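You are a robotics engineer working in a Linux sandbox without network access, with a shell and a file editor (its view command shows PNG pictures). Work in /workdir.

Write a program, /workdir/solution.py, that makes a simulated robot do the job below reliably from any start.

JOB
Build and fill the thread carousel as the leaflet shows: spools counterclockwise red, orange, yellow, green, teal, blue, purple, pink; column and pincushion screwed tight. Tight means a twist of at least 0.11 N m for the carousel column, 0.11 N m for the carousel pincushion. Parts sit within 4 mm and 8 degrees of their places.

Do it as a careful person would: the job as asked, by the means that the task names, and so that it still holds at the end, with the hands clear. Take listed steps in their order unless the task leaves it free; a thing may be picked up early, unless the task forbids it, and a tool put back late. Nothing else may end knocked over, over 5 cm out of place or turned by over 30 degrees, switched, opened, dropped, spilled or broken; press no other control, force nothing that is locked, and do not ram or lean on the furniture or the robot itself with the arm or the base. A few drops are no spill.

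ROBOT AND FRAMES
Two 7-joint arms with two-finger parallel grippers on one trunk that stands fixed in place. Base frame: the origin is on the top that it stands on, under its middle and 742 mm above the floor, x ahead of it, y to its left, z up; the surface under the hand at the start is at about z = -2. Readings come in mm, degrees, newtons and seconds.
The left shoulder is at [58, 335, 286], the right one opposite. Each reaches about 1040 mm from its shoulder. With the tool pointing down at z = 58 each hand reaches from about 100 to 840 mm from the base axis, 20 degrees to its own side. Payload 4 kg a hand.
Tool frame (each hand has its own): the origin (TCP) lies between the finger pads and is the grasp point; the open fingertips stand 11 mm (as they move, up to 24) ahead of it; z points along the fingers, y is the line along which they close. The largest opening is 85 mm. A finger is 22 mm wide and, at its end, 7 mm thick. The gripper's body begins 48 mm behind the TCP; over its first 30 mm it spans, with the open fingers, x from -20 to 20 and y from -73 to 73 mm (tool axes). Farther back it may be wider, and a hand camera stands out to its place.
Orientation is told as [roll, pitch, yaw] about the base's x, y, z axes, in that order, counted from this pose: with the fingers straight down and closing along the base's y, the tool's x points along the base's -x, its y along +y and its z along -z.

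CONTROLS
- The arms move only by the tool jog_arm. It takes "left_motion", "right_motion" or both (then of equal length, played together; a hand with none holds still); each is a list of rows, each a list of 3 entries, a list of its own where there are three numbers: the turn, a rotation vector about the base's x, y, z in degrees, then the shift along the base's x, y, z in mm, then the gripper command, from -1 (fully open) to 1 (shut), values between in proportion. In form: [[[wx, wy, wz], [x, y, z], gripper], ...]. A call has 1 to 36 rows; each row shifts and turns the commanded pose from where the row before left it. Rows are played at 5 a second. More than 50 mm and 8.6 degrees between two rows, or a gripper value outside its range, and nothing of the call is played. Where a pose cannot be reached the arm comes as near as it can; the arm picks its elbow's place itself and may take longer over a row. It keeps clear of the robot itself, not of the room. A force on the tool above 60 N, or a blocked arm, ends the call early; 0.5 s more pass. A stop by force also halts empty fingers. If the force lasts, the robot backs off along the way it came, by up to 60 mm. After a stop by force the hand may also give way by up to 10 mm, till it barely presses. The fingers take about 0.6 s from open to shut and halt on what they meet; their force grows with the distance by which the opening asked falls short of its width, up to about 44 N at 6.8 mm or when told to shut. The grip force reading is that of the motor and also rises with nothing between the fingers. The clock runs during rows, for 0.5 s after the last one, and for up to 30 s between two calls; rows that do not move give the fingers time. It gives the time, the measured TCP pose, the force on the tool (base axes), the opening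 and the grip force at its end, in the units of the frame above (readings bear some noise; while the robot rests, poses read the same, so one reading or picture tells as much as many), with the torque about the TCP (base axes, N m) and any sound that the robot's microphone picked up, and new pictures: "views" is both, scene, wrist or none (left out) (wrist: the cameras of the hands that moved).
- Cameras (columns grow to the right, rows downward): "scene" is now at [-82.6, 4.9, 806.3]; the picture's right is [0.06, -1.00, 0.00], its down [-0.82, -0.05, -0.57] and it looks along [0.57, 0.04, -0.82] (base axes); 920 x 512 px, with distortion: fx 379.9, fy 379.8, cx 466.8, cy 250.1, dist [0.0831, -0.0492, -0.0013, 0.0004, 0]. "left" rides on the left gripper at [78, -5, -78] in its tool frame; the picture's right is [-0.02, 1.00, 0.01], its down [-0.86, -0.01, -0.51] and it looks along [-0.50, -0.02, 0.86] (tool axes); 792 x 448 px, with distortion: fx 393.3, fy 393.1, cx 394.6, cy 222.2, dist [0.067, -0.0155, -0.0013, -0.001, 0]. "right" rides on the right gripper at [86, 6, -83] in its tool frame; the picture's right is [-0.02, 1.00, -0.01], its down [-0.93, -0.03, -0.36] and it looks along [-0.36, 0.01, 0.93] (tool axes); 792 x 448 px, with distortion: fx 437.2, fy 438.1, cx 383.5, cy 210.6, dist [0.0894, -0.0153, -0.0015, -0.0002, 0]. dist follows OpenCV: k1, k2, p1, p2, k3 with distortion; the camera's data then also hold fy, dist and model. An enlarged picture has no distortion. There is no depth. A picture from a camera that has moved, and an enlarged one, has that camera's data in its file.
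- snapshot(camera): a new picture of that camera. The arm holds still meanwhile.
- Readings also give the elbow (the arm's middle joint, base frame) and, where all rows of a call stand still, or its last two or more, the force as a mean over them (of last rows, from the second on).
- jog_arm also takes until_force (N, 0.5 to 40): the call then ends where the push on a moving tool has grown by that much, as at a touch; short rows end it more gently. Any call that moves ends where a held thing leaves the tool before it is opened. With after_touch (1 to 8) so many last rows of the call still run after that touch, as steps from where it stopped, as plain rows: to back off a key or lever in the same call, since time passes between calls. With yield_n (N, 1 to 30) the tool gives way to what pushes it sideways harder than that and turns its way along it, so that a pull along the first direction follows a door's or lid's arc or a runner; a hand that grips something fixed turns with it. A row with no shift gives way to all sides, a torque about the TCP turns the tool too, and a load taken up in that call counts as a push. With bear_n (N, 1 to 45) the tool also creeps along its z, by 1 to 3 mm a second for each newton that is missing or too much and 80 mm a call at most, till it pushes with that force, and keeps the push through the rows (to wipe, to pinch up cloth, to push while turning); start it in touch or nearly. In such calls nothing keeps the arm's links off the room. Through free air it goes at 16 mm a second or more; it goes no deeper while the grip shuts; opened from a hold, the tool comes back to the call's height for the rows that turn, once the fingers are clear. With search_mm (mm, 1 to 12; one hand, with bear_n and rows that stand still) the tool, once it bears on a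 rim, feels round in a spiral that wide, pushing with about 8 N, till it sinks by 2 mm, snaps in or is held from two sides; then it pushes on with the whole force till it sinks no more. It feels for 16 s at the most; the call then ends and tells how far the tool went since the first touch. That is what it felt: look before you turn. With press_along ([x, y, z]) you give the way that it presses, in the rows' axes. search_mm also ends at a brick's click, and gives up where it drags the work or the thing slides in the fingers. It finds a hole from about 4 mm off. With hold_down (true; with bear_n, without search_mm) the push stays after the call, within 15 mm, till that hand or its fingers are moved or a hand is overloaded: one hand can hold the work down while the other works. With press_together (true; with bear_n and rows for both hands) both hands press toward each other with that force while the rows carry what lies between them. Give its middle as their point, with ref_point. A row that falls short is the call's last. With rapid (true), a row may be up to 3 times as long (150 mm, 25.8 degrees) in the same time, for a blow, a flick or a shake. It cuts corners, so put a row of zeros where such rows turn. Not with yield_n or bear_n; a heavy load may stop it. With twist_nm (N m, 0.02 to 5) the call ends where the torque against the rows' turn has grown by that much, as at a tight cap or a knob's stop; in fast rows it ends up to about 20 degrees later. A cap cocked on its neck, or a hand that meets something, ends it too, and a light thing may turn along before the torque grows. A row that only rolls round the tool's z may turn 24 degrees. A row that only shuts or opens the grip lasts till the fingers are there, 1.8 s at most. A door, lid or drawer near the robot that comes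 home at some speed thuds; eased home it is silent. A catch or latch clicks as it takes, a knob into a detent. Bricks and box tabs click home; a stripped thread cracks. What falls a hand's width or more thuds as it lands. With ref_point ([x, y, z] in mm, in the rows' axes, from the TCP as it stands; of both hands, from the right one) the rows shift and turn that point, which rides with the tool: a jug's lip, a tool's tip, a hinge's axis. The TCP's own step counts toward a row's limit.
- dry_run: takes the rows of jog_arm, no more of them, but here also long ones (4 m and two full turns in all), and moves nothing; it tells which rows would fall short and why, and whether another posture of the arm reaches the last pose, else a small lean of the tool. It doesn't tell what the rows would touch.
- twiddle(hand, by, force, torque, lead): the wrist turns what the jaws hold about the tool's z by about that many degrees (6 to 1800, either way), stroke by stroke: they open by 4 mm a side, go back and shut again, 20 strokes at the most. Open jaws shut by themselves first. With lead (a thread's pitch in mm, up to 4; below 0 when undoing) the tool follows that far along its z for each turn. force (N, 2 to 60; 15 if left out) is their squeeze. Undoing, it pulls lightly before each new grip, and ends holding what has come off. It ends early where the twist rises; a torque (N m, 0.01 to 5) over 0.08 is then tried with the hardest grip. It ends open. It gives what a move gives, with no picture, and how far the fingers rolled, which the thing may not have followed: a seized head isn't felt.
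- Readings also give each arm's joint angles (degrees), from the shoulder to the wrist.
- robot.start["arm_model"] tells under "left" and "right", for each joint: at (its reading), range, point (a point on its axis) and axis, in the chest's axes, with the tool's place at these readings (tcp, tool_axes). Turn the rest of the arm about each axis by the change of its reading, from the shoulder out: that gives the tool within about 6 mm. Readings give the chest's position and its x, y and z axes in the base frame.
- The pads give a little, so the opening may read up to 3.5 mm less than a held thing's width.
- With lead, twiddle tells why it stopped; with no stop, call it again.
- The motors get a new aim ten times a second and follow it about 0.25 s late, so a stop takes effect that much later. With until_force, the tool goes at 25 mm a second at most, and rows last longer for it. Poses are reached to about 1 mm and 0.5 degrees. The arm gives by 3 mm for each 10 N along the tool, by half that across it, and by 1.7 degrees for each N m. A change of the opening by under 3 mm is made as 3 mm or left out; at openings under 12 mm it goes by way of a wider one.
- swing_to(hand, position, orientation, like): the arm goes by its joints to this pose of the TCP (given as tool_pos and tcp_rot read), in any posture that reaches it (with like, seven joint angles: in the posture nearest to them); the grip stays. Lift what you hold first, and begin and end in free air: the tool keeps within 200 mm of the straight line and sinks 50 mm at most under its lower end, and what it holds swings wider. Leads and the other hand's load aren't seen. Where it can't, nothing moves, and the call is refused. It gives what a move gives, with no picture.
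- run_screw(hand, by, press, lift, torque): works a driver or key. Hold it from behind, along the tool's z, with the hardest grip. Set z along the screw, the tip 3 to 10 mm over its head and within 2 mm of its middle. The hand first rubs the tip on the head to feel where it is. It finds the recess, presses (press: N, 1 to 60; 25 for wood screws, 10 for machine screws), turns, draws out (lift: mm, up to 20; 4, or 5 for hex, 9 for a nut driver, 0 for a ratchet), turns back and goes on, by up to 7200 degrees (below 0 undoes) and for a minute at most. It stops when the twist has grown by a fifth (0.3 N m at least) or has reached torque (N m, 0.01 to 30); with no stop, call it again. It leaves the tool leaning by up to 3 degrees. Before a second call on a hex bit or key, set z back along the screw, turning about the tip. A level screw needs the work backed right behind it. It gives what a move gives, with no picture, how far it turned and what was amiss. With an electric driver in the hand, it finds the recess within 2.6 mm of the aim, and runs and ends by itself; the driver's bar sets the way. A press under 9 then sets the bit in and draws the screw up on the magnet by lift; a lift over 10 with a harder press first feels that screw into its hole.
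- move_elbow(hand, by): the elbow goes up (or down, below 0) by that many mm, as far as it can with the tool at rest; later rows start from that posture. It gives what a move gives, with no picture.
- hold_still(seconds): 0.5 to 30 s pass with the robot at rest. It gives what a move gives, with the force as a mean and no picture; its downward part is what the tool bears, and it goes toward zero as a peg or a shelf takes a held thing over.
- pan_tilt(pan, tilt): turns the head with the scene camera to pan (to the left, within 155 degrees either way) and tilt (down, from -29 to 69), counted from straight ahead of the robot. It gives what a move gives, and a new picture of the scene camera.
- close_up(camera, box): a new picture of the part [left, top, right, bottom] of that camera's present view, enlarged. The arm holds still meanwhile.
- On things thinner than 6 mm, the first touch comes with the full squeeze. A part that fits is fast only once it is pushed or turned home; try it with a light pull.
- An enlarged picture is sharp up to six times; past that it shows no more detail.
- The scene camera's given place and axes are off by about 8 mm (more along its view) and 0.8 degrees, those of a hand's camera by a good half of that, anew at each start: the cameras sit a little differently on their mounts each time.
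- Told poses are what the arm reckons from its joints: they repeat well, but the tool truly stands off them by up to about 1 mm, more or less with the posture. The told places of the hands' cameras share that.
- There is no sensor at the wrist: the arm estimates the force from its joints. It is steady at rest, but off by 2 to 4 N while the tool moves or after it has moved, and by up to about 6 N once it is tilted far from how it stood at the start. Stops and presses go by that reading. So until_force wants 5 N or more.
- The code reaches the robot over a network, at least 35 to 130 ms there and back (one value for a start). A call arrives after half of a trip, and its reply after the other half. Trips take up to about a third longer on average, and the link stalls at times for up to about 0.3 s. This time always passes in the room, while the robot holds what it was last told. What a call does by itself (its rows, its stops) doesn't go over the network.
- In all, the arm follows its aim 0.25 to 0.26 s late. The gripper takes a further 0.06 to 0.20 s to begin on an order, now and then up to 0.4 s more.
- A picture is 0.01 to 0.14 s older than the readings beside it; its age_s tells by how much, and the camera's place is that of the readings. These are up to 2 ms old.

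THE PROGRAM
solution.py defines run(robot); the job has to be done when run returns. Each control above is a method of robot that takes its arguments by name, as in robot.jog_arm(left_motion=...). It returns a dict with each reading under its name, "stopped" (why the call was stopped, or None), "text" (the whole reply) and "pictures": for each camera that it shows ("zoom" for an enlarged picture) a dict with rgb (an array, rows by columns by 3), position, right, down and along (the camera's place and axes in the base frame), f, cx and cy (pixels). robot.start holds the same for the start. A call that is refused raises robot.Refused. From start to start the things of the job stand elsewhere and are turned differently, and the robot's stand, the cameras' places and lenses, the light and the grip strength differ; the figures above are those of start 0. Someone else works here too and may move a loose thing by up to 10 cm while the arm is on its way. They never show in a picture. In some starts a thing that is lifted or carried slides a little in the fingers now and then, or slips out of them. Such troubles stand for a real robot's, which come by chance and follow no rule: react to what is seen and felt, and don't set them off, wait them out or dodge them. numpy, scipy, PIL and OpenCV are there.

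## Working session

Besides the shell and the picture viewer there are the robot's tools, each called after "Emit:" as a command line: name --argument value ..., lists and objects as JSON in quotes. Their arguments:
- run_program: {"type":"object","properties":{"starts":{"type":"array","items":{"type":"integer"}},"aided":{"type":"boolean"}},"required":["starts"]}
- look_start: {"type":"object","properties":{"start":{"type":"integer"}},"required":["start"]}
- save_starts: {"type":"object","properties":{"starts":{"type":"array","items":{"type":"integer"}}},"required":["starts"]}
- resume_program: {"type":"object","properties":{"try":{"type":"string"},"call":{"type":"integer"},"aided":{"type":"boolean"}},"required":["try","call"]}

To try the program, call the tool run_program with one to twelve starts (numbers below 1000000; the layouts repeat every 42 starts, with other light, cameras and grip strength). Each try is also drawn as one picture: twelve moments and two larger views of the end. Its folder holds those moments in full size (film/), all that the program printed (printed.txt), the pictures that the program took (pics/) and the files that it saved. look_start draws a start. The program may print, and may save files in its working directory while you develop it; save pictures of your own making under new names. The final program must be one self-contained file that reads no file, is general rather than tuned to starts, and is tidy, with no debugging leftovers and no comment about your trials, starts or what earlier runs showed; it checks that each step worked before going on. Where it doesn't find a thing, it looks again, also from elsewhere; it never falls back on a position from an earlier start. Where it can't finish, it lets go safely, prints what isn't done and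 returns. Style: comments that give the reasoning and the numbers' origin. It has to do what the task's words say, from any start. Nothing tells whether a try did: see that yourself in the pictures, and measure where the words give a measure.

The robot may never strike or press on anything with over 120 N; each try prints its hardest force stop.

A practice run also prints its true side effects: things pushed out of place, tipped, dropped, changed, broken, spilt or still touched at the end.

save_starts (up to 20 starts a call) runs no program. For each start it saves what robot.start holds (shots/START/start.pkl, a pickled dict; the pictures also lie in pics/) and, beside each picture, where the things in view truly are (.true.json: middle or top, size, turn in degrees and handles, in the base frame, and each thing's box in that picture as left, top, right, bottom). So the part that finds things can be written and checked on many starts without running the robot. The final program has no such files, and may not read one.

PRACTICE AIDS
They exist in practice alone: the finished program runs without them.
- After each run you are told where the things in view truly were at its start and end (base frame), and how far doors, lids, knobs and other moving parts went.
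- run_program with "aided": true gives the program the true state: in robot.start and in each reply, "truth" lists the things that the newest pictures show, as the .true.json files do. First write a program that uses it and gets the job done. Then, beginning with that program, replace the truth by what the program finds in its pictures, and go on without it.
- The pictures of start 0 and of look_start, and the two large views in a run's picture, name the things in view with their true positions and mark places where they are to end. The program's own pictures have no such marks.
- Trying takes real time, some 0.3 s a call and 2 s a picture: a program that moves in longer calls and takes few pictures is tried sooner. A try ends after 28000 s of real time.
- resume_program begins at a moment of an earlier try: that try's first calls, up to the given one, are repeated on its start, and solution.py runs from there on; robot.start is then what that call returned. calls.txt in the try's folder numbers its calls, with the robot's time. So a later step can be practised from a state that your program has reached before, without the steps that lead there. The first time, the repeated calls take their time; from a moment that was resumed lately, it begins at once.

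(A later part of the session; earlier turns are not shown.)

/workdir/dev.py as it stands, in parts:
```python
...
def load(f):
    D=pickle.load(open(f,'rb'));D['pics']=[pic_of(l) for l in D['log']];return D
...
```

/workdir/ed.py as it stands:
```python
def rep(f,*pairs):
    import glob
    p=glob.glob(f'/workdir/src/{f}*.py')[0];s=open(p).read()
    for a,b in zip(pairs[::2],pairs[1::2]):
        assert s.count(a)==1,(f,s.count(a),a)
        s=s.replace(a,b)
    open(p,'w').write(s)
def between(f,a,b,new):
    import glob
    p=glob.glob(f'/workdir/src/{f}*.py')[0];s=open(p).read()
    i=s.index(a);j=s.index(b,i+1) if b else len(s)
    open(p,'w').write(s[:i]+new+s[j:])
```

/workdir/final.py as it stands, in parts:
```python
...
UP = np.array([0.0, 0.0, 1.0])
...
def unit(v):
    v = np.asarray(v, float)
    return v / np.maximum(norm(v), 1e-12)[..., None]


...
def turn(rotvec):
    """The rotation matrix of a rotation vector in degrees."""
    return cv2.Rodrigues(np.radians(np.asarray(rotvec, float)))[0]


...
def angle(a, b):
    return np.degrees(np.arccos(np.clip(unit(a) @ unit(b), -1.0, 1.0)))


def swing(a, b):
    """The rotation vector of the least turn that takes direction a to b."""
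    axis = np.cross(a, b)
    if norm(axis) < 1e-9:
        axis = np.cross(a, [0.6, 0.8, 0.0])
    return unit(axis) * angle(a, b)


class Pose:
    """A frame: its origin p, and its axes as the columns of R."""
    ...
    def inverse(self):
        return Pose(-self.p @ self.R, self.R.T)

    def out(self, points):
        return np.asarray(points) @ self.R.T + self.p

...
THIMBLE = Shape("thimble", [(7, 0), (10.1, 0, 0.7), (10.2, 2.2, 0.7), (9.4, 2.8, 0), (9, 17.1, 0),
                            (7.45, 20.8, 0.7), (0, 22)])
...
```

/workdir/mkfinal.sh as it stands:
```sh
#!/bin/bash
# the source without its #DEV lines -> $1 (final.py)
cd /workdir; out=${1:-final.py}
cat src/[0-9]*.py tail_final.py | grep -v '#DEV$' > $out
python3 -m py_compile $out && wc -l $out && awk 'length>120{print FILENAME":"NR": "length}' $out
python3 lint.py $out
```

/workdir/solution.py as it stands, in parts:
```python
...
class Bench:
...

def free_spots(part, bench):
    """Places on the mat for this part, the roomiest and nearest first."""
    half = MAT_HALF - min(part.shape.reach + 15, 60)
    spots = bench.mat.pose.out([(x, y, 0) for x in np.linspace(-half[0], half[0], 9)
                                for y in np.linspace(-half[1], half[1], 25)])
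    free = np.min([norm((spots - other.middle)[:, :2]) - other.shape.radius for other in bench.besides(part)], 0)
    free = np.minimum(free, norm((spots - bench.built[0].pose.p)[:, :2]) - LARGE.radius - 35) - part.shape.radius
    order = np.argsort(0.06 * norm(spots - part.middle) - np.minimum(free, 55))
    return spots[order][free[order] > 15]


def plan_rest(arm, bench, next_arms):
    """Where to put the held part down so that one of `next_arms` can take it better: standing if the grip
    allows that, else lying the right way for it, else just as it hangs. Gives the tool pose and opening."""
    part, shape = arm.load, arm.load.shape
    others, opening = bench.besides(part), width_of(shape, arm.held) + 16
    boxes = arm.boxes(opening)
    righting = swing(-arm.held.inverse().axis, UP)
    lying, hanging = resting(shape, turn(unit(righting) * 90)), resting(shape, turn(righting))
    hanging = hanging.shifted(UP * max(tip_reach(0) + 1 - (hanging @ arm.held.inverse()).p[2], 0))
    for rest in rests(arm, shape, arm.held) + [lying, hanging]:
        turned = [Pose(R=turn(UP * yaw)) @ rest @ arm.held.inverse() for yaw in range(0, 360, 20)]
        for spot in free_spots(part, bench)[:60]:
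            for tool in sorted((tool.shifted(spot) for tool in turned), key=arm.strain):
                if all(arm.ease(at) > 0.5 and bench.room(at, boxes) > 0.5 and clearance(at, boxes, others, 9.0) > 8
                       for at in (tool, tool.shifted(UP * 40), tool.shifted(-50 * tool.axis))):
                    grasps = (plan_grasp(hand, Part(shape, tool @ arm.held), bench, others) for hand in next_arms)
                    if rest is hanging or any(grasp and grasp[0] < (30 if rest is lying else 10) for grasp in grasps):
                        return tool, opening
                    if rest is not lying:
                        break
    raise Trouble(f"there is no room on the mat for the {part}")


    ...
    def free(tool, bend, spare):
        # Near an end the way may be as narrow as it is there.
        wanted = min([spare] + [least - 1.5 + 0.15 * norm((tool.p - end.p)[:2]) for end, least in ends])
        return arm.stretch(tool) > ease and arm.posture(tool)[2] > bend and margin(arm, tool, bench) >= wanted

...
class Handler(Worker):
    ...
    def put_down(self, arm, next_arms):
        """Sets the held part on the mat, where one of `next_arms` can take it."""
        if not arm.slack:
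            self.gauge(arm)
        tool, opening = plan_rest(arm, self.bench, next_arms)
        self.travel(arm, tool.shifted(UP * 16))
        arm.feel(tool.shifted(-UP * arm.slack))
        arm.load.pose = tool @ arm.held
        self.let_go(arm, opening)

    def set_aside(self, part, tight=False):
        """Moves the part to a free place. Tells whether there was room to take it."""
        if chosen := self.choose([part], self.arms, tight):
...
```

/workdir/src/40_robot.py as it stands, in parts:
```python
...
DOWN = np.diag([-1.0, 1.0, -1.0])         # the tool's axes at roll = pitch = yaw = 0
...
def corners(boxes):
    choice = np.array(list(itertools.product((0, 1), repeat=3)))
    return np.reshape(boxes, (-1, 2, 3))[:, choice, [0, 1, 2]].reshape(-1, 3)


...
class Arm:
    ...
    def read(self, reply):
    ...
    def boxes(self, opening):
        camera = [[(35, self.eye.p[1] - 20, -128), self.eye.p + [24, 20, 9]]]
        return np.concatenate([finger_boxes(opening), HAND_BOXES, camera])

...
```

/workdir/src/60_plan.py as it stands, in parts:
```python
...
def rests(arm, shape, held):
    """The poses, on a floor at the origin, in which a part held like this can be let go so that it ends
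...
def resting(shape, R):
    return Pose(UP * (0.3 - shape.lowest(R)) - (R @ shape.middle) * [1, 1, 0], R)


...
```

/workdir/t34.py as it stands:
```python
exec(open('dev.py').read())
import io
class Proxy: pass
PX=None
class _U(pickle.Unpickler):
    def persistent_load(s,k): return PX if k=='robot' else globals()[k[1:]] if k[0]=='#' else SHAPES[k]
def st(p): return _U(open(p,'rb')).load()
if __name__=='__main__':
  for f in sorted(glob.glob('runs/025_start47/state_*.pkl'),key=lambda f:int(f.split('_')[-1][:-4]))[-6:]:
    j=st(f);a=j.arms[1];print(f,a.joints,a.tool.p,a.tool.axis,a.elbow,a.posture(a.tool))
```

```bash
cd /workdir && cat src/30_vision.py
```

```text
# ---------------------------------------------------------------- seeing

FAINT = 0.015  # slope of log brightness per pixel that just stands out from the grain


class Picture:
    """An enlarged picture: a plain pinhole view from the pose `eye` (right, down, along)."""

    def __init__(self, data, error=Pose()):
        self.rgb = data["rgb"]
        self.f, self.centre = data["f"], np.array([data["cx"], data["cy"]])
        self.size = np.array(self.rgb.shape[1::-1])
        self.told = camera_pose(data)
        self.eye = self.told @ error
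        self.covered = np.zeros(self.rgb.shape[:2], np.uint8)
        self._tones, self._strokes = {}, {}

    def project(self, points):
        q = self.eye.into(points)
        return q[..., :2] / np.maximum(q[..., 2:], 1.0) * self.f + self.centre

    def ray(self, pixels):
        q = (np.asarray(pixels) - self.centre) / self.f
        return q @ self.eye.R[:, :2].T + self.eye.axis

    def on_level(self, pixels, z):
        ray = self.ray(pixels)
        return self.eye.p + ray * (z - self.eye.p[2]) / ray[..., 2:]

    def scale(self, point):
        """Pixels to the millimetre at that point."""
        return self.f / max(self.eye.into(point)[2], 1.0)

    def shows(self, pixels):
        inside = ((pixels > 3) & (pixels < self.size - 4)).all(-1)
        u, v = np.clip(pixels, 0, self.size - 1).astype(int).T
        return inside & (self.covered[v, u] == 0)

    def sees(self, points, parts):
        """Which of the points are in the picture, and not hidden by these parts."""
        seen = self.shows(self.project(points))
        for part in parts:
            seen[seen] = ~part.hides(points[seen], self.eye.p)
        return seen

    def cover(self, points):
        """Marks what lies behind a convex body with these corners as not to be used."""
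        hull = cv2.convexHull(np.clip(self.project(points), -2e4, 2e4).astype(np.int32))
        cv2.fillConvexPoly(self.covered, hull, 1)

    def without(self, parts):
        """A copy in which the lines of these parts are not to be used, so that only what else is there counts."""
        rest = copy.copy(self)
        rest.covered, rest._strokes = self.covered.copy(), {}
        for part in parts:
            if self.eye.into(part.middle)[2] > part.shape.reach:
                others = [other for other in in_line(self, part.shape, part.pose, parts) if other is not part]
                for pixel in trace(self, part.shape, part.pose, 2.0, others)[1].round().astype(int).tolist():
                    cv2.circle(rest.covered, pixel, int(1.5 + 0.8 * self.scale(part.middle)), 1, -1)
        return rest

    def smoothed(self, shrink):
        """Log brightness, so that an edge counts the same in the shade as in the light."""
        return np.log(cv2.GaussianBlur(self.rgb.astype(np.float32), (0, 0), 0.5 * shrink + 0.3) + 30.0)

    def tones(self, shrink):
        if shrink not in self._tones:
            self._tones[shrink] = self.smoothed(shrink)
        return self._tones[shrink]

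    def strokes(self, shrink, faint=FAINT):
        """Edge directions as doubled angles, of length 1 on a clear edge, on a coarser grid."""
        if (shrink, faint) not in self._strokes:
            tones = self.smoothed(shrink)[::shrink, ::shrink]
            gx, gy = (cv2.Scharr(tones, -1, *d) / 32 for d in ((1, 0), (0, 1)))
            field = np.dstack([(gx * gx - gy * gy).mean(2), 2 * (gx * gy).mean(2)])
            field /= (gx * gx + gy * gy).mean(2)[..., None] + shrink * faint ** 2
            field[self.covered[::shrink, ::shrink] > 0] = 0
            self._strokes[shrink, faint] = field
        return self._strokes[shrink, faint]


def camera_pose(data):
    axes = np.array([data["right"], data["down"], data["along"]]).T
    return Pose(data["position"], Rotation.from_matrix(axes).as_matrix())


def trace(picture, shape, pose, spacing, others=()):
    """The shape's lines in the picture: own points, pixels, normals and weights."""
    step = spacing / picture.scale(pose.out(shape.middle))
    own, tangents, weights = shape.outline(pose.into(picture.eye.p), step)
    points = pose.out(own)
    pixels = picture.project(points)
    along = picture.project(pose.out(own + 0.01 * step * tangents)) - pixels
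    seen = picture.sees(points, others)
    weights = weights * np.minimum(norm(along) / (0.01 * spacing), 1.0)
    return own[seen], pixels[seen], unit(along[seen, ::-1] * [1, -1]), weights[seen]


def in_line(picture, shape, pose, others):
    """Those of the others that may hide some of the shape."""
    eye, middle = picture.eye.p, pose.out(shape.middle)
    sight = middle + unit(eye - middle) * np.arange(0, min(norm(eye - middle), 300), 5.0)[:, None]
    return [other for other in others if other.distance(sight).min() < shape.reach]


def edges_across(picture, pixels, normals, span):
    """Up to five edges on each normal within `span` pixels: their offsets and how sure (0..1)."""
    shrink = max(1, int(span / 10))
    offsets = np.arange(-int(span / shrink) - 2, int(span / shrink) + 3) * shrink
    tangents = normals[:, ::-1] * [1, -1]
    line = pixels[:, None] + offsets[:, None] * normals[:, None]
    left, mid, right = (
        cv2.remap(picture.tones(shrink), (line + k * shrink * tangents[:, None]).astype(np.float32),
                  None, cv2.INTER_LINEAR, borderMode=cv2.BORDER_REPLICATE) for k in (-1.5, 0, 1.5))
    mean = (left + mid + right) / 3
    across = (((mean[:, 2:] - mean[:, :-2]) / 2) ** 2).mean(2)
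    along = (((right - left)[:, 1:-1] / 3) ** 2).mean(2)
    slope = np.sqrt(across)
    a, b, c = slope[:, :-2], slope[:, 1:-1], slope[:, 2:]
    sure = (across / (across + 8 * along + FAINT ** 2))[:, 1:-1] ** 2 * ((b > a) & (b >= c))
    where = offsets[2:-2] + shrink * np.clip((c - a) / (2 * (2 * b - a - c) + 1e-9), -0.5, 0.5)
    best = np.argsort(-sure / (1 + np.abs(where) / span), 1)[:, :5]
    return np.take_along_axis(where, best, 1), np.take_along_axis(sure, best, 1)


class Fit:
    """A pose found in pictures. `score` is the share of the shape's lines that lie on edges,
    `length` how much line was in view (mm), and `matches` holds the matched points
    with their normals, their places along these, the trust in them and their weights.

    A true fit scores about 0.5, as some lines always lack contrast, and chance about 0.15. The scores
    that the program asks for lie in between: the lower, the better the place is known beforehand.
    """

    def __init__(self, shape, pose, score=0.0, length=0.0, matches=()):
        self.shape, self.pose, self.score, self.length, self.matches = shape, pose, score, length, matches

    @property
    def pin_score(self):
        """The score of a turntable's pins and their loads alone: all that is over the disc and outside the hub."""
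        if not self.matches:
            return 0.0
        own, _, _, trust, weights = self.matches
        pins = (own[:, 2] > 8.5) & (norm(own[:, :2]) > 28)
        return trust[pins].sum() / (weights[pins].sum() + 5)


def refine(pictures, shape, pose, slack=2.0, tilt=20.0, height=20.0, others=(), prior=None):
    """Draws the shape's lines onto the edges of the pictures, from up to `slack` mm away.

    `tilt` (degrees) and `height` (mm) tell how far the pose is expected to differ in these
    from `prior`, which is the starting pose unless given.
    """
    prior = prior or pose
    stiffness = np.diag(1 / np.array([tilt, tilt, 30.0, 30.0, 30.0, height]) ** 2)
    finest = max(picture.scale(pose.out(shape.middle)) for picture in pictures)
    hiding = [in_line(picture, shape, pose, others) for picture in pictures]
    rounds = max(2, int(np.log2(max(slack * finest, 1.0))) + 1)
    for blur in np.geomspace(slack, 1.0 / finest, rounds).tolist() + [1.0 / finest]:
        middle = pose.out(shape.middle)
        found = []
        for picture, others in zip(pictures, hiding):
            scale = picture.scale(middle)
            spacing = np.clip(scale * shape.reach / 30, 3.0, 8.0)
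            own, pixels, normals, weights = trace(picture, shape, pose, spacing, others)
            if len(own) < 12:
                continue
            width = max(blur * scale, 1.0)
            points = pose.out(own)
            q = picture.eye.into(points)
            pull = np.c_[normals, -(normals * q[:, :2]).sum(1) / q[:, 2]] * picture.f / q[:, 2:]
            pull = pull @ picture.eye.R.T
            jacobian = np.c_[np.radians(np.cross(points - middle, pull)), pull]
            found.append((jacobian, *edges_across(picture, pixels, normals, 2.5 * width), weights,
                          np.full(len(own), width), weights * spacing / scale,
                          own, normals, (pixels * normals).sum(1)))
        if not found:
            return Fit(shape, pose)
        jacobian, offsets, sure, weights, widths, lengths, own, normals, places = map(np.concatenate, zip(*found))
        drift = np.r_[swing(prior.axis, pose.axis), middle - prior.out(shape.middle)]
        step = np.zeros(6)
        for narrowing in (1.0, 1.0, 0.85, 0.85, 0.7, 0.7):
            width = np.maximum(widths * narrowing, 1.0)
            near = sure * np.exp(-0.5 * ((offsets - (jacobian @ step)[:, None]) / width[:, None]) ** 2)
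            aim = (near * offsets).sum(1) / (near.sum(1) + 1e-9)
            trust = weights * near.max(1)
            # Neighbouring points share their errors, so a point counts as a tenth of a measurement.
            weighted = jacobian.T * (0.1 * trust / width ** 2)
            step = np.linalg.solve(weighted @ jacobian + stiffness, weighted @ aim - stiffness @ drift)
        if not shape.period:
            step[:3] -= pose.axis * (step[:3] @ pose.axis)
        pose = pose.turned(step[:3], middle).shifted(step[3:])
    # Matches count only if they run in several directions: a table's edge fits one side of anything.
    score = min(trust.sum(), 3 * np.sqrt(abs(np.linalg.det((normals.T * trust) @ normals)))) / weights.sum()
    return Fit(shape, pose, score, lengths.sum(), (own, normals, places + aim, trust, weights))


def sweep(picture, shape, pose, span, grain, others=()):
    """Slides the shape's lines over the picture by up to `span` mm, in steps of about
    `grain` mm. Gives the map of their agreement with its edges, and its step in pixels."""
    scale = picture.scale(pose.out(shape.middle))
    shrink = max(1, int(round(scale * grain)))
    reach = int(span * scale / shrink) + 1
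    _, pixels, normals, weights = trace(picture, shape, pose, 1.5 * shrink, others)
    if len(pixels) < 12:
        return np.zeros((1, 1)), shrink
    cells = np.round(pixels / shrink).astype(int)
    low, high = cells.min(0), cells.max(0) + 1
    stencil = np.zeros((*(high - low)[::-1], 2), np.float32)
    nx, ny = normals.T
    np.add.at(stencil, tuple((cells - low).T[::-1]), np.c_[nx * nx - ny * ny, 2 * nx * ny] * weights[:, None])
    field = cv2.copyMakeBorder(picture.strokes(shrink), *[reach + 1] * 4, cv2.BORDER_CONSTANT)
    window = field[low[1] + 1:high[1] + 2 * reach + 1, low[0] + 1:high[0] + 2 * reach + 1]
    return cv2.matchTemplate(window, stencil, cv2.TM_CCORR) / weights.sum(), shrink


def slide(picture, shape, pose, span, grain=1.0, others=()):
    """The best agreement of a sweep, and the pose, at the same height, that has it."""
    agreement, shrink = sweep(picture, shape, pose, span, grain, others)
    _, best, _, cell = cv2.minMaxLoc(agreement)
    middle = pose.out(shape.middle)
    pixel = picture.project(middle) + (np.array(cell) - len(agreement) // 2) * shrink
    return best, pose.shifted(picture.on_level(pixel, middle[2]) - middle)


def locate(pictures, shape, guesses, span, grain=1.5, best=3, others=(), **priors):
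    """The best fit from these guesses, each up to `span` mm off; they are sifted in the first picture."""
    hiding = in_line(pictures[0], shape, guesses[0], others)
    tries = sorted((slide(pictures[0], shape, guess, span, grain, hiding) for guess in guesses), key=lambda t: -t[0])
    fits = [refine(pictures, shape, pose, 2 * grain, others=others, **priors) for _, pose in tries[:best]]
    return max(fits, key=lambda fit: fit.score)


def calibrate(sightings, error, leeway):
    """Finds a camera's mounting error from fits of things at known places.

    `sightings` lists (picture, fit, place). All places may be off together by about `leeway` mm.
    Gives the error, that shift, and the worst picture's mean miss in mm.
    """
    def misses(x):
        for picture, fit, place in sightings:
            picture.eye = picture.told @ Pose(x[:3], turn(x[3:6]))
            own, normals, places, trust, _ = fit.matches
            pixels = picture.project(place.out(own) + x[6:])
            yield ((pixels * normals).sum(1) - places) * np.sqrt(trust) / picture.scale(place.p)

    # The cameras sit within about 8 mm and 0.8 degrees of their told poses.
    spread = np.repeat([8.0, 0.8, leeway], 3)
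    start = np.r_[error.p, rotvec_of(error.R), 0, 0, 0]
    x = least_squares(lambda x: np.concatenate([*misses(x), 0.5 * x / spread]), start, loss="soft_l1").x
    return Pose(x[:3], turn(x[3:6])), x[6:], max(np.abs(miss).mean() for miss in misses(x))
```

```bash
cd /workdir && cat src/55_find.py
```

```text
# ---------------------------------------------------------------- finding the parts

def relocate(pictures, part, span, depth, others=()):
    """Finds an upright part again, up to `span` mm aside and `depth` higher or lower."""
    guesses = [part.pose.shifted(UP * z) for z in np.linspace(-depth, depth, 2 * int(depth / 4) + 1) if depth >= 4]
    return locate(pictures, part.shape, guesses or [part.pose], span, others=others, tilt=3.0, height=depth)


def in_view(picture, shape, guesses):
    """A scrap of an outline fits anywhere, so only guesses that show most of the shape are worth trying."""
    return [pose for pose in guesses if picture.shows(picture.project(pose.out(shape.skin))).mean() > 0.7] or guesses


def find_large(wide, shape, z, pictures=(), leans=(0,)):
    """Finds the base or a turntable anywhere within the arms' reach: first its disc, then its pins."""
    turns = [turn(level(b) * lean) for lean in leans for b in range(0, 360 if lean else 1, 30)]
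    guesses = [Pose([x, y, z - shape.lowest(R)], R)
               for R in turns for x in range(50, 900, 100) for y in range(-600, 601, 100)]
    leeway = 3.0 + max(leans) / 3
    disc = locate([wide], shape, in_view(wide, shape, guesses), 60, best=len(turns) + 7,
                  tilt=leeway, height=leeway).pose
    guesses = [disc.spun(yaw) for yaw in range(0, shape.period or 1, 3)]
    return locate([wide, *best_views(pictures, disc.p)], shape, guesses, 10, tilt=10.0, height=leeway)


def find_turntables(wide, pictures, shapes, z):
    """Those of the turntables that show, flat on the mat or else leaning on something."""
    for shape in shapes:
        fit = find_large(wide, shape, z, pictures)
        if fit.score < 0.35:
            fit = max(fit, find_large(wide, shape, z, pictures, (14, 28, 42)), key=evidence)
        log(f"   {shape.name} {fit.score:.2f} {fit.pose.p} tilt {fit.pose.tilt:.0f}", level=2) #DEV
        if fit.score > 0.27:
            yield Part(shape, fit.pose)


def find_flat(wide, wire, guesses):
    """Finds the mat or the easel, at the height of the guesses and within 25 mm of one of them."""
    fit = locate([wide], wire, in_view(wide, wire, guesses), 25, 2.5, 5, tilt=0.01, height=0.01)
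    log(wire.name, round(fit.score, 2), fit.pose.p, round(bearing(fit.pose.R[:, 0]))) #DEV
    if fit.score < 0.2:
        raise Trouble(f"the {wire.name} is not in view")
    return Part(wire, fit.pose)


def find_furniture(wide, base):
    """The mat under the base, turned any way, and the easel, which faces one of the mat's long sides."""
    mat = find_flat(wide, MAT, [base.spun(yaw) @ Pose([x, y, 0]) for yaw in np.arange(-90, 90, 1.5)
                                for x in range(-125, 126, 50) for y in range(-125, 126, 50)])
    easel = find_flat(wide, EASEL, [mat.pose.spun(side) @ Pose([x, y, -MAT_THICKNESS]).spun(yaw)
                                    for side in (0, 180) for yaw in range(-30, 31, 2)
                                    for x in range(-310, -150, 45) for y in range(-180, 181, 45)])
    return mat, easel


def busy_spots(picture, bench, known):
    """Places on the bench, other than on the known parts, where edges run in many directions."""
    shrink, z = 2, bench.mat.pose.p[2] + 8
    field = picture.strokes(shrink, 4 * FAINT).copy()
    pixels = np.dstack(np.meshgrid(*map(np.arange, field.shape[1::-1]))) * shrink
    places = picture.on_level(pixels, z)
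    scale = picture.scale(picture.on_level(picture.size / 2, z)) / shrink
    for part in [*known, bench.easel]:
        ahead = part.skin[picture.eye.into(part.skin)[:, 2] > 20]
        if len(ahead):
            hull = cv2.convexHull((picture.project(ahead) / shrink).round().astype(np.int32))
            cv2.fillConvexPoly(field, hull, (0, 0))
            cv2.polylines(field, [hull], True, (0, 0), int(5 * scale) + 1)
    field[bench.off_mat(places) > 130] = 0
    # Along a straight edge the strokes agree; round a small part they cancel.
    busy = cv2.GaussianBlur(norm(field), (0, 0), 8 * scale) - norm(cv2.GaussianBlur(field, (0, 0), 8 * scale))
    peaks = (busy > 0.08) & (busy == cv2.dilate(busy, np.ones((int(20 * scale) | 1,) * 2)))
    peaks &= (np.minimum(pixels, picture.size - pixels) > 12 * scale * shrink).all(2)
    return [(strength, picture, pixel) for strength, pixel in zip(busy[peaks], pixels[peaks])]


def stances(shape):
    """The ways other than upright in which a part comes to rest: on its side, leaning on something, or on its head."""
    count = int(np.clip(shape.reach / 2, 8, 24))
    lying = [turn(level(b) * 90) for b in np.arange(0, 180 if shape.reversible else 360, 180 / count)]
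    tilts = {COLUMN: (50, 70, 110), RING: (15, 30), THIMBLE: (25, 50, 180), CUSHION: (20, 140, 180)}
    step = 10 if shape is COLUMN else 30  # a long part's ends move far with a small turn
    return lying + [turn(level(b) * tilt) for tilt in tilts.get(shape, (25, 50))
                    for b in range(0, 360 if tilt < 180 else 1, step)]


def evidence(fit):
    """How strongly a fit speaks for its shape. Chance puts a good share of any lines on edges,
    the more so the smaller the shape and the fewer the whole views of it.
    On this scale a part in plain view has 1 or more, and chance stays under about 0.5."""
    views = fit.length / fit.shape.line_length + 1e-3
    return (fit.score - 0.15) * np.sqrt(fit.shape.reach) - 0.85 / views


def best_views(pictures, point, others=()):
    """The pictures that show the point past the other parts, one for each camera place."""
    views = {}
    for picture in sorted(pictures, key=lambda picture: angle(picture.eye.axis, point - picture.eye.p)):
        if len(views) < 3 and picture.sees(ball(point, 12), others).mean() > 0.5:
            views.setdefault(tuple(picture.eye.p.round()), picture)
    return list(views.values())


def settle(picture, pictures, shape, pose, bench, others):
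    """Makes a resting pose of one that fits this picture, with the other pictures deciding on
    its depth, and on whether the part is upright after all or the other way round."""
    part = Part(shape, pose)
    views = best_views(pictures, part.middle, bench.built) or [picture]
    stands = [(np.eye(3), 1.0, 1.15)]
    if pose.tilt > 3:
        stands.append((pose.R, 15.0, 1.0))
    if pose.tilt > 60 and not shape.reversible or shape is CUSHION:
        stands.append((pose.R @ DOWN, 15.0, 1.0))
    best, most = Fit(shape, pose), 0.0
    for (R, tilt, odds), floor in itertools.product(stands, bench.levels(part)):
        rest = picture.on_level(picture.project(part.middle), floor - shape.lowest(R) + R[2] @ shape.middle)
        height = 3.0 if bench.raised(part) else 0.2 + tilt / 10
        joint = refine(views, shape, Pose(rest - R @ shape.middle, R), 3.0, tilt, height, others)
        # The cameras disagree by up to a millimetre, so each picture scores by itself.
        each = [refine([view], shape, joint.pose, 1.0, 1.0, 0.2, others) for view in views]
        length = sum(fit.length for fit in each)
        score = sum(fit.score * fit.length for fit in each) / (length + 1e-9)
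        if score * odds > most:
            best, most = Fit(shape, joint.pose, score, length), score * odds
    return best


def identify(picture, pixel, floor, pictures, shapes, bench, others, upright=False):
    """The likeliest of the shapes near this pixel and on about this floor, judged in all pictures."""
    fits = []
    for shape in shapes:
        guesses = []
        for R in [np.eye(3)] + ([] if upright else stances(shape)):
            middle = picture.on_level(pixel, floor - shape.lowest(R) + R[2] @ shape.middle)
            guesses.append(Pose(middle - R @ shape.middle, R))
        for group in filter(None, (guesses[:1], guesses[1:])):
            fits.append(locate([picture], shape, group, 6 + shape.reach, 1.3, 5, others, tilt=15.0, height=2.0))
    likely = [fit for fit in sorted(fits, key=evidence)[-3:] if fit.score > 0.25]
    return max((settle(picture, pictures, fit.shape, fit.pose, bench, others) for fit in likely),
               key=evidence, default=Fit(fits[0].shape, fits[0].pose))


def floors_at(picture, pixel, bench, shelves):
    """The heights on which something seen at this pixel may lie: the bench's, and those of the `shelves`."""
    floors = {round(bench.floor(picture.on_level(pixel, bench.mat.pose.p[2] + 8)), 1)}
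    for part in shelves:
        top = part.pose.out(UP * TOPS[part.shape])
        if norm(picture.on_level(pixel, top[2] + 8) - top) < part.shape.radius + 5:
            floors.add(round(top[2]))
    return [floor for floor in floors if picture.sees(ball(picture.on_level(pixel, floor + 8), 8), shelves).any()]


def find_parts(pictures, wanted, bench, known, faintest=0.4):
    """Finds as many of the wanted shapes as show: first those that plainly stand upright,
    then the rest, and last the faint ones and those that have fallen onto the known parts."""
    wanted, found = list(wanted), []
    for upright, needed, shelves in ((True, 1.0, []), (False, 0.55, []), (False, faintest, known)):
        if not wanted:
            break
        shapes, others, fits = list(dict.fromkeys(wanted)), known + found, []
        shelves = [part for part in shelves if part.shape in TOPS]
        views = [picture.without(known) for picture in pictures] if shelves else pictures
        spots = [spot for view in views for spot in busy_spots(view, bench, set(others) - set(shelves))]
        for _, view, pixel in sorted(spots, key=lambda spot: -spot[0]):
            if not any(evidence(fit) > 1.0 and covers(view, fit, pixel) for fit in fits):
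                fits += [identify(view, pixel, floor, views, shapes, bench, others + [bench.mat], upright)
                         for floor in floors_at(view, pixel, bench, shelves)]
        for fit in sorted(fits, key=evidence, reverse=True):
            part = Part(fit.shape, fit.pose)
            part.fit=fit #DEV
            refuted = [other for other in bench.missed if other.shape is fit.shape]
            overlap = 8 if fit.shape is COLUMN else 2  # its spindle is 8 mm slimmer than the cylinder round it
            if (fit.shape in wanted and evidence(fit) > needed
                    and gap(part, known + found + refuted) > -overlap and not bench.sunk(part)):
                wanted.remove(fit.shape)
                found.append(part)
        DEBUG and log(upright,needed,len(spots),len(fits),len(found),['%s %.2f %s'%(f.shape.name[:4],evidence(f),f.pose.p.round()) for f in fits if evidence(f)>.3 and gap(Part(f.shape,f.pose), known+found) > -2]) #DEV
    return found


def covers(picture, fit, pixel):
    hull = cv2.convexHull(picture.project(fit.pose.out(fit.shape.skin)).astype(np.float32))
    return cv2.pointPolygonTest(hull, tuple(map(float, pixel)), True) > -3


def colour_at(picture, points, others):
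    """The median colour of those of the points that show, or None."""
    u, v = picture.project(points[picture.sees(points, others)]).round().astype(int).T
    return np.median(picture.rgb[v, u], 0) + 1.0 if len(u) > 20 else None


# The shares of red, green and blue in each spool's label and thread, against the grey mat.
COLOURS = {"red": [(55, 22, 23), (67, 17, 16)], "orange": [(46, 33, 21), (62, 27, 11)],
           "yellow": [(39, 37, 24), (50, 39, 11)], "green": [(29, 41, 30), (29, 45, 26)],
           "teal": [(21, 39, 40), (20, 41, 39)], "blue": [(24, 30, 46), (23, 29, 48)],
           "purple": [(34, 24, 42), (36, 22, 42)], "pink": [(35, 31, 34), (45, 27, 28)]}


def tints(pictures, spool, bench):
    """These shares as seen on a spool, averaged over the views; nan for a surface that does not show well."""
    around = level(np.arange(0, 360, 10))
    label = np.vstack([np.c_[around * r + UP * 44.3, 0 * around + UP] for r in (7.5, 9.5)])
    thread = np.vstack([np.c_[around * 14.6 + UP * z, around] for z in range(10, 35, 3)])
    mat = bench.mat.pose.out([(x, y, 0) for x in range(-130, 131, 10) for y in range(-360, 361, 10)])
    shares = [], []
    for picture in best_views(pictures, spool.middle, bench.built):
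        grey = colour_at(picture, mat, [part for part in bench.parts if part.shape.radius > 30])
        for surface, found in zip((label, thread), shares):
            points, normals = spool.pose.out(surface[:, :3]), surface[:, 3:] @ spool.pose.R.T
            facing = (unit(picture.eye.p - points) * normals).sum(1) > 0.2
            colour = colour_at(picture, points[facing], in_line(picture, SPOOL, spool.pose, bench.parts))
            if colour is not None and grey is not None:
                found.append(100 * colour / grey / (colour / grey).sum())
    return np.array([np.mean(found, 0) if found else np.full(3, np.nan) for found in shares])


def name_colours(pictures, bench):
    """Shares out the colours that are not yet on the carousel among the loose spools."""
    spools = [part for part in bench.loose if part.shape is SPOOL]
    names = [name for name in COLOURS if name not in [part.colour for part in bench.built]]
    cost = np.zeros((len(spools), len(names)))
    for row, spool in zip(cost, spools):
        # What faces up is lit like the mat; what faces sideways takes on the table's colour.
        weights = (1.0, 0.4) if spool.pose.tilt < 45 else (0.0, 1.0)
        row += np.nansum(norm(tints(pictures, spool, bench) - [COLOURS[name] for name in names]) * weights, 1)
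    for i, j in zip(*linear_sum_assignment(cost)):
        spools[i].colour = names[j]
        spools[i].margin, spools[i].cost = np.delete(cost[i], j).min(initial=99) - cost[i, j], dict(zip(names, cost[i])) #DEV
```

```bash
cd /workdir && sed -n '33,70p' runs/035_start196/log.txt | cut -c1-170; ls runs/035_start196
```

```text
[691 1552s]    gauge 0.53 foot [-9.6 -0.3 26.4] change [ 0.1 -1.   0.1] lean [ -0.3 -59.7]
[691 1552s] put down thimble at [164.3 205.8  16.7] tilt 90 tool [ 0.   0.5 -0.9]
[693 1558s]    at [ 0.3  0.2 -0. ] F [2.5 0.6 3.4] joints [ 66.8  39.7  -6.7 131.1  21.3  40.8  -0.4]
[699 1567s] inspect thimble 0.61 moved [-0.3  0.4 -0.7] tilt 90
[702 1574s] pick thimble left cost 18.4 open 33 score 0.58 moved [ 0.1 -0.1  0.1]
[704 1577s]    grip 19.0 at [-0.   0.6  0.1] F [ 1.2 -0.6  0.5]
[706 1579s]    gauge 0.53 foot [-9.3 -0.2 26.6] change [-0.2 -0.3 -0. ] lean [ -0.1 -60.2]
[706 1579s] put down thimble at [163.8 205.8  16.7] tilt 90 tool [-0.   0.5 -0.9]
[708 1584s]    at [-0.4 -0.2 -0.5] F [-0.1 -0.9  1.3] joints [ 66.6  39.1  -5.7 131.4  19.7  39.8  -0.4]
[714 1594s] inspect thimble 0.62 moved [-0.2 -0.2 -0.8] tilt 90
[717 1600s] pick thimble left cost 18.2 open 33 score 0.56 moved [ 0.1 -0.2  0. ]
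[719 1604s]    grip 19.0 at [ 0.1  0.5 -0.3] F [ 0.3 -0.4 -0.1]
[721 1606s]    gauge 0.51 foot [-8.1  0.3 29.6] change [ 0.2  0.3 -0. ] lean [ -0.6 -51.2]
[721 1606s] put down thimble at [429.1 178.4   9.5] tilt 18 tool [ 0.2  0.5 -0.8]
[723 1620s]    at [-0.2  0.1  0.3] F [ 2.3 -1.1  1.2] joints [  76.4   55.2   47.9  108.2   -9.7   41.7 -101.2]
[729 1634s] inspect thimble 0.67 moved [-2.7 -4.2 -2.6] tilt 0
[732 1639s] pick thimble left cost 0.9 open 33 score 0.61 moved [-0.1 -0.1  0.1]
[734 1643s]    grip 18.7 at [-0.5  0.1  0.1] F [ 0.1 -1.1  0.9]
[737 1649s]    sight small turntable 0.44 pins 0.41 shift [0.3 0.3 0.1] spin 0.2 tilt 0.3
[738 1649s]    gauge 0.56 foot [ 0.8 -0.2 28.8] change [ 0.4 -0.1 -0.7] lean [-0.1  0.6]
[742 1653s]    over [ 0.1 -0.1 18.4] F [ 0.3 -0.2  2. ]
[743 1656s]    down [ 0.4 -0.4  0.5] F [ 1.9 -1.   1.4]
[746 1658s]    sight small turntable 0.50 pins 0.44 shift [-0.2  0.2  0.1] spin -0.0 tilt 0.3
[746 1658s]    seated 0.55 off [ 0.5 -0.3 -0.5] tilt 1.0
[746 1658s] checkpoint 18
[748 1663s] inspect collar 0.64 moved [-0.5 -0.1  0.1] tilt 0
[751 1666s] pick collar left cost 0.0 open 36 score 0.65 moved [-0.1  0.2  0.3]
[753 1670s]    grip 22.1 at [ 0.5 -0.4 -0. ] F [1.2 1.2 0.9]
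[756 1676s]    sight small turntable 0.54 pins 0.43 shift [ 0.2 -0.3  0.2] spin 0.2 tilt 0.3
[757 1676s]    gauge 0.61 foot [-0.7 -0.6 26.9] change [-0.1 -0.5 -0.3] lean [0.2 0. ]
[761 1680s]    over [ 0.7  1.  31.5] F [ 1.3 -0.1 -1.3]
[762 1683s]    down [0.3 0.5 0.2] F [ 0.6  0.5 -0.5]
[765 1686s]    sight small turntable 0.52 pins 0.38 shift [-0.2  0.  -0.2] spin 0.0 tilt 0.2
[765 1686s]    seated 0.61 off [-0.  -0.  -0.1] tilt 0.3
[765 1686s] checkpoint 19
[770 1702s] inspect pincushion 0.57 moved [-0.2 -0.3  0. ] tilt 0
[773 1708s] pick pincushion right cost 0.4 open 60 score 0.51 moved [-0.   0.1  0.1]
[775 1713s]    grip 44.5 at [-0.4  0.8  0.3] F [ 1.2  0.3 -0.8]
calls.txt
film
film.png
log.txt
pics
pics.pkl
printed.txt
solution.py
state_589.pkl
state_614.pkl
state_647.pkl
state_746.pkl
state_765.pkl
state_784.pkl
```

```bash
cd /workdir && cat > t63.py <<'E'
exec(open('t34.py').read().split("if __name__")[0])
def log(*a,**k): print(*a)
j=st('runs/035_start196/state_647.pkl');b=j.bench;a=j.arms[0]
for foot,lean in (([-9.6,-.3,26.4],-59.7),([-9.7,.1,27],-60),([-8.1,.3,29.6],-51.2)):
    held=Pose(foot,turn([0,lean,0])@DOWN)
    back=-held.inverse().axis
    for tilt in (0,9,17.8,22):
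        pose=resting(THIMBLE,turn(unit(swing(back,UP))*tilt))
        print(foot,tilt,angle(pose.R@back,UP),[(pose@held.inverse()).out(corners(a.boxes(o)))[:,2].min().round(2) for o in (19,35)])
    print(len(rests(a,THIMBLE,held)))
E
OMP_NUM_THREADS=1 timeout 200 python3 t63.py 2>&1 | grep -v Deprec
```

```text
[-9.6, -0.3, 26.4] 0 59.7 [np.float64(-1.62), np.float64(-1.62)]
[-9.6, -0.3, 26.4] 9 50.7 [np.float64(2.08), np.float64(2.78)]
[-9.6, -0.3, 26.4] 17.8 41.9 [np.float64(3.96), np.float64(4.78)]
[-9.6, -0.3, 26.4] 22 37.69999999999999 [np.float64(4.83), np.float64(5.7)]
2
[-9.7, 0.1, 27] 0 59.99999999999999 [np.float64(-1.89), np.float64(-1.89)]
[-9.7, 0.1, 27] 9 50.999999999999986 [np.float64(2.52), np.float64(3.21)]
[-9.7, 0.1, 27] 17.8 42.199999999999996 [np.float64(4.46), np.float64(5.27)]
[-9.7, 0.1, 27] 22 37.99999999999999 [np.float64(5.35), np.float64(6.22)]
2
[-8.1, 0.3, 29.6] 0 51.199999999999996 [np.float64(1.31), np.float64(2.0)]
[-8.1, 0.3, 29.6] 9 42.199999999999996 [np.float64(3.8), np.float64(4.62)]
[-8.1, 0.3, 29.6] 17.8 33.39999999999999 [np.float64(6.15), np.float64(7.07)]
[-8.1, 0.3, 29.6] 22 29.19999999999999 [np.float64(7.23), np.float64(8.19)]
3
```

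```bash
cd /workdir && python3 - <<'E'
from ed import *
rep('60','''    """Places on the mat for this part, the roomiest and nearest first."""''',
'''    """Places on the mat for this part: the roomiest and nearest ones, then a sample of the rest."""''',
'''    return spots[order][free[order] > 15]
''','''    spots = spots[order][free[order] > 15]
    return np.vstack([spots[:45], spots[45::4]])
''',
'''free_spots(part, bench)[:60]''','''free_spots(part, bench)''')
rep('75','''        arm.load.pose = tool @ arm.held
''','''        arm.load.pose = tool @ arm.held
        if arm.load.pose.tilt > 45:
            # Taking it the same way again would gain nothing.
            self.bench.balked.append(tool)
''')
E
cat > t63.py <<'E'
exec(open('t34.py').read().split("if __name__")[0])
def log(*a,**k): print(*a)
j=st('runs/035_start196/state_647.pkl');b=j.bench;a=j.arms[0]
p=[p for p in b.loose if p.shape is THIMBLE][0]
a.load=p;a.held=Pose([-9.6,-.3,26.4],turn([0,-59.7,0])@DOWN);t=time.time()
tool,o=plan_rest(a,b,j.arms);print((tool@a.held).p,(tool@a.held).tilt,time.time()-t)
E
OMP_NUM_THREADS=1 timeout 200 python3 t63.py 2>&1 | grep -v Deprec; OMP_NUM_THREADS=1 OPENBLAS_NUM_THREADS=1 timeout 500 python3 mock.py '[0,1,4,5,16,14]'; ./mkfinal.sh solution.py
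```

```text
[579.3   40.5    8.02] 8.919460255886786 2.6229281425476074
0 L0 mat[456.  13.] 3 base[407. -19.] done 20 calls 383 puts 4 spins 0 ridge=71 bend=18 nb=12 tw=32 far=33 near=307 91s 
1 L1 mat[498.  92.] -5 base[425.  61.] done 20 calls 396 puts 6 spins 0 ridge=75 bend=20 nb=19 tw=30 far=17 near=341 96s 
4 L4 mat[492.   1.] 6 base[453.  61.] done 20 calls 380 puts 4 spins 0 ridge=65 bend=26 nb=16 tw=38 far=17 near=339 91s 
5 L5 mat[519. -16.] -3 base[598.  23.] done 20 calls 403 puts 6 spins 0 ridge=87 bend=23 nb=-1 tw=35 far=20 near=312 92s 
16 L16 mat[440.  33.] 0 base[476.  42.] done 20 calls 398 puts 6 spins 0 ridge=93 bend=18 nb=14 tw=34 far=17 near=323 95s 
14 L14 mat[518.  58.] 7 base[441.  65.] done 20 calls 395 puts 6 spins 0 ridge=100 bend=22 nb=20 tw=51 far=17 near=350 91s 
2033 solution.py
unused globals ['run']
unused attrs set()
name_colours unused {'row'}
outline unused {'eye'}
```

```bash
cd /workdir && grep -n "\.force\|[^.]log(\|keep_all\|checkpoint\|traceback\|DEBUG\|truth\|open(\|pickle\|\.fit\b\|\.margin" solution.py; cat lint.py | head -40; sed -n 1,22p solution.py
```

```text
import ast,sys,re,collections,builtins
s=open(sys.argv[1]).read();t=ast.parse(s)
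loads=collections.Counter(n.id for n in ast.walk(t) if isinstance(n,ast.Name) and isinstance(n.ctx,ast.Load))
attrs=collections.Counter(n.attr for n in ast.walk(t) if isinstance(n,ast.Attribute) and isinstance(n.ctx,ast.Load))
glob=set()
for n in t.body:
    if isinstance(n,(ast.FunctionDef,ast.ClassDef)): glob.add(n.name)
    elif isinstance(n,(ast.Import,ast.ImportFrom)): glob|={a.asname or a.name for a in n.names}
    elif isinstance(n,ast.Assign): glob|={x.id for g in n.targets for x in ast.walk(g) if isinstance(x,ast.Name)}
print('unused globals',[g for g in glob if not loads[g]])
print('unused attrs',{n.attr for n in ast.walk(t) if isinstance(n,ast.Attribute) and isinstance(n.ctx,ast.Store) and not attrs[n.attr]})
fs=[n for n in t.body if isinstance(n,ast.FunctionDef)]
for c in t.body:
    if isinstance(c,ast.ClassDef):
        for f in c.body:
            if isinstance(f,ast.FunctionDef):
                fs.append(f)
                if not attrs[f.name] and f.name[:2]!='__': print('unused method',f.name)
for f in fs:
    st={n.id for n in ast.walk(f) if isinstance(n,ast.Name) and isinstance(n.ctx,ast.Store)}|{n.arg for n in ast.walk(f) if isinstance(n,ast.arg)}|{n.name for n in ast.walk(f) if isinstance(n,(ast.ExceptHandler,ast.FunctionDef)) and n.name and n is not f}
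    ld={n.id for n in ast.walk(f) if isinstance(n,ast.Name) and isinstance(n.ctx,ast.Load)}
    if u:=st-ld-{'_','self'}: print(f.name,'unused',u)
    if u:=ld-st-glob-set(dir(builtins)): print(f.name,'undefined',u)
    if u:=st&glob: print(f.name,'shadows',u)
for m in re.finditer(r'\n{4,}|[^\n]\n{1,2}(?=(def |class |# -----))',s):
    line=s[:m.start()+1].split('\n')[-1]
    if not line.startswith('# ---'): print('spacing at',s[:m.end()].count('\n')+1)
"""Builds and fills the thread carousel.

Every part is a turned body of known size, so it is found by fitting its outline to the edges in
enlarged pictures. The cameras are first calibrated on the carousel's base. A survey then finds all
parts, and each step of the leaflet goes the same way: look closely at the part, take it (standing
it up or passing it on first, if need be), see how it sits in the fingers, look at its pin, lower it
by touch, screw it tight if it has a thread, and see that it is seated. Whatever goes wrong raises
`Trouble`; the robot then frees its hand, surveys the bench anew and tries that step again.

Lengths are in mm and angles in degrees, in the robot's base frame unless said otherwise.
"""
import copy
import itertools

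import cv2
import numpy as np
from scipy.optimize import least_squares, linear_sum_assignment
from scipy.spatial.transform import Rotation


# ---------------------------------------------------------------- geometry
```

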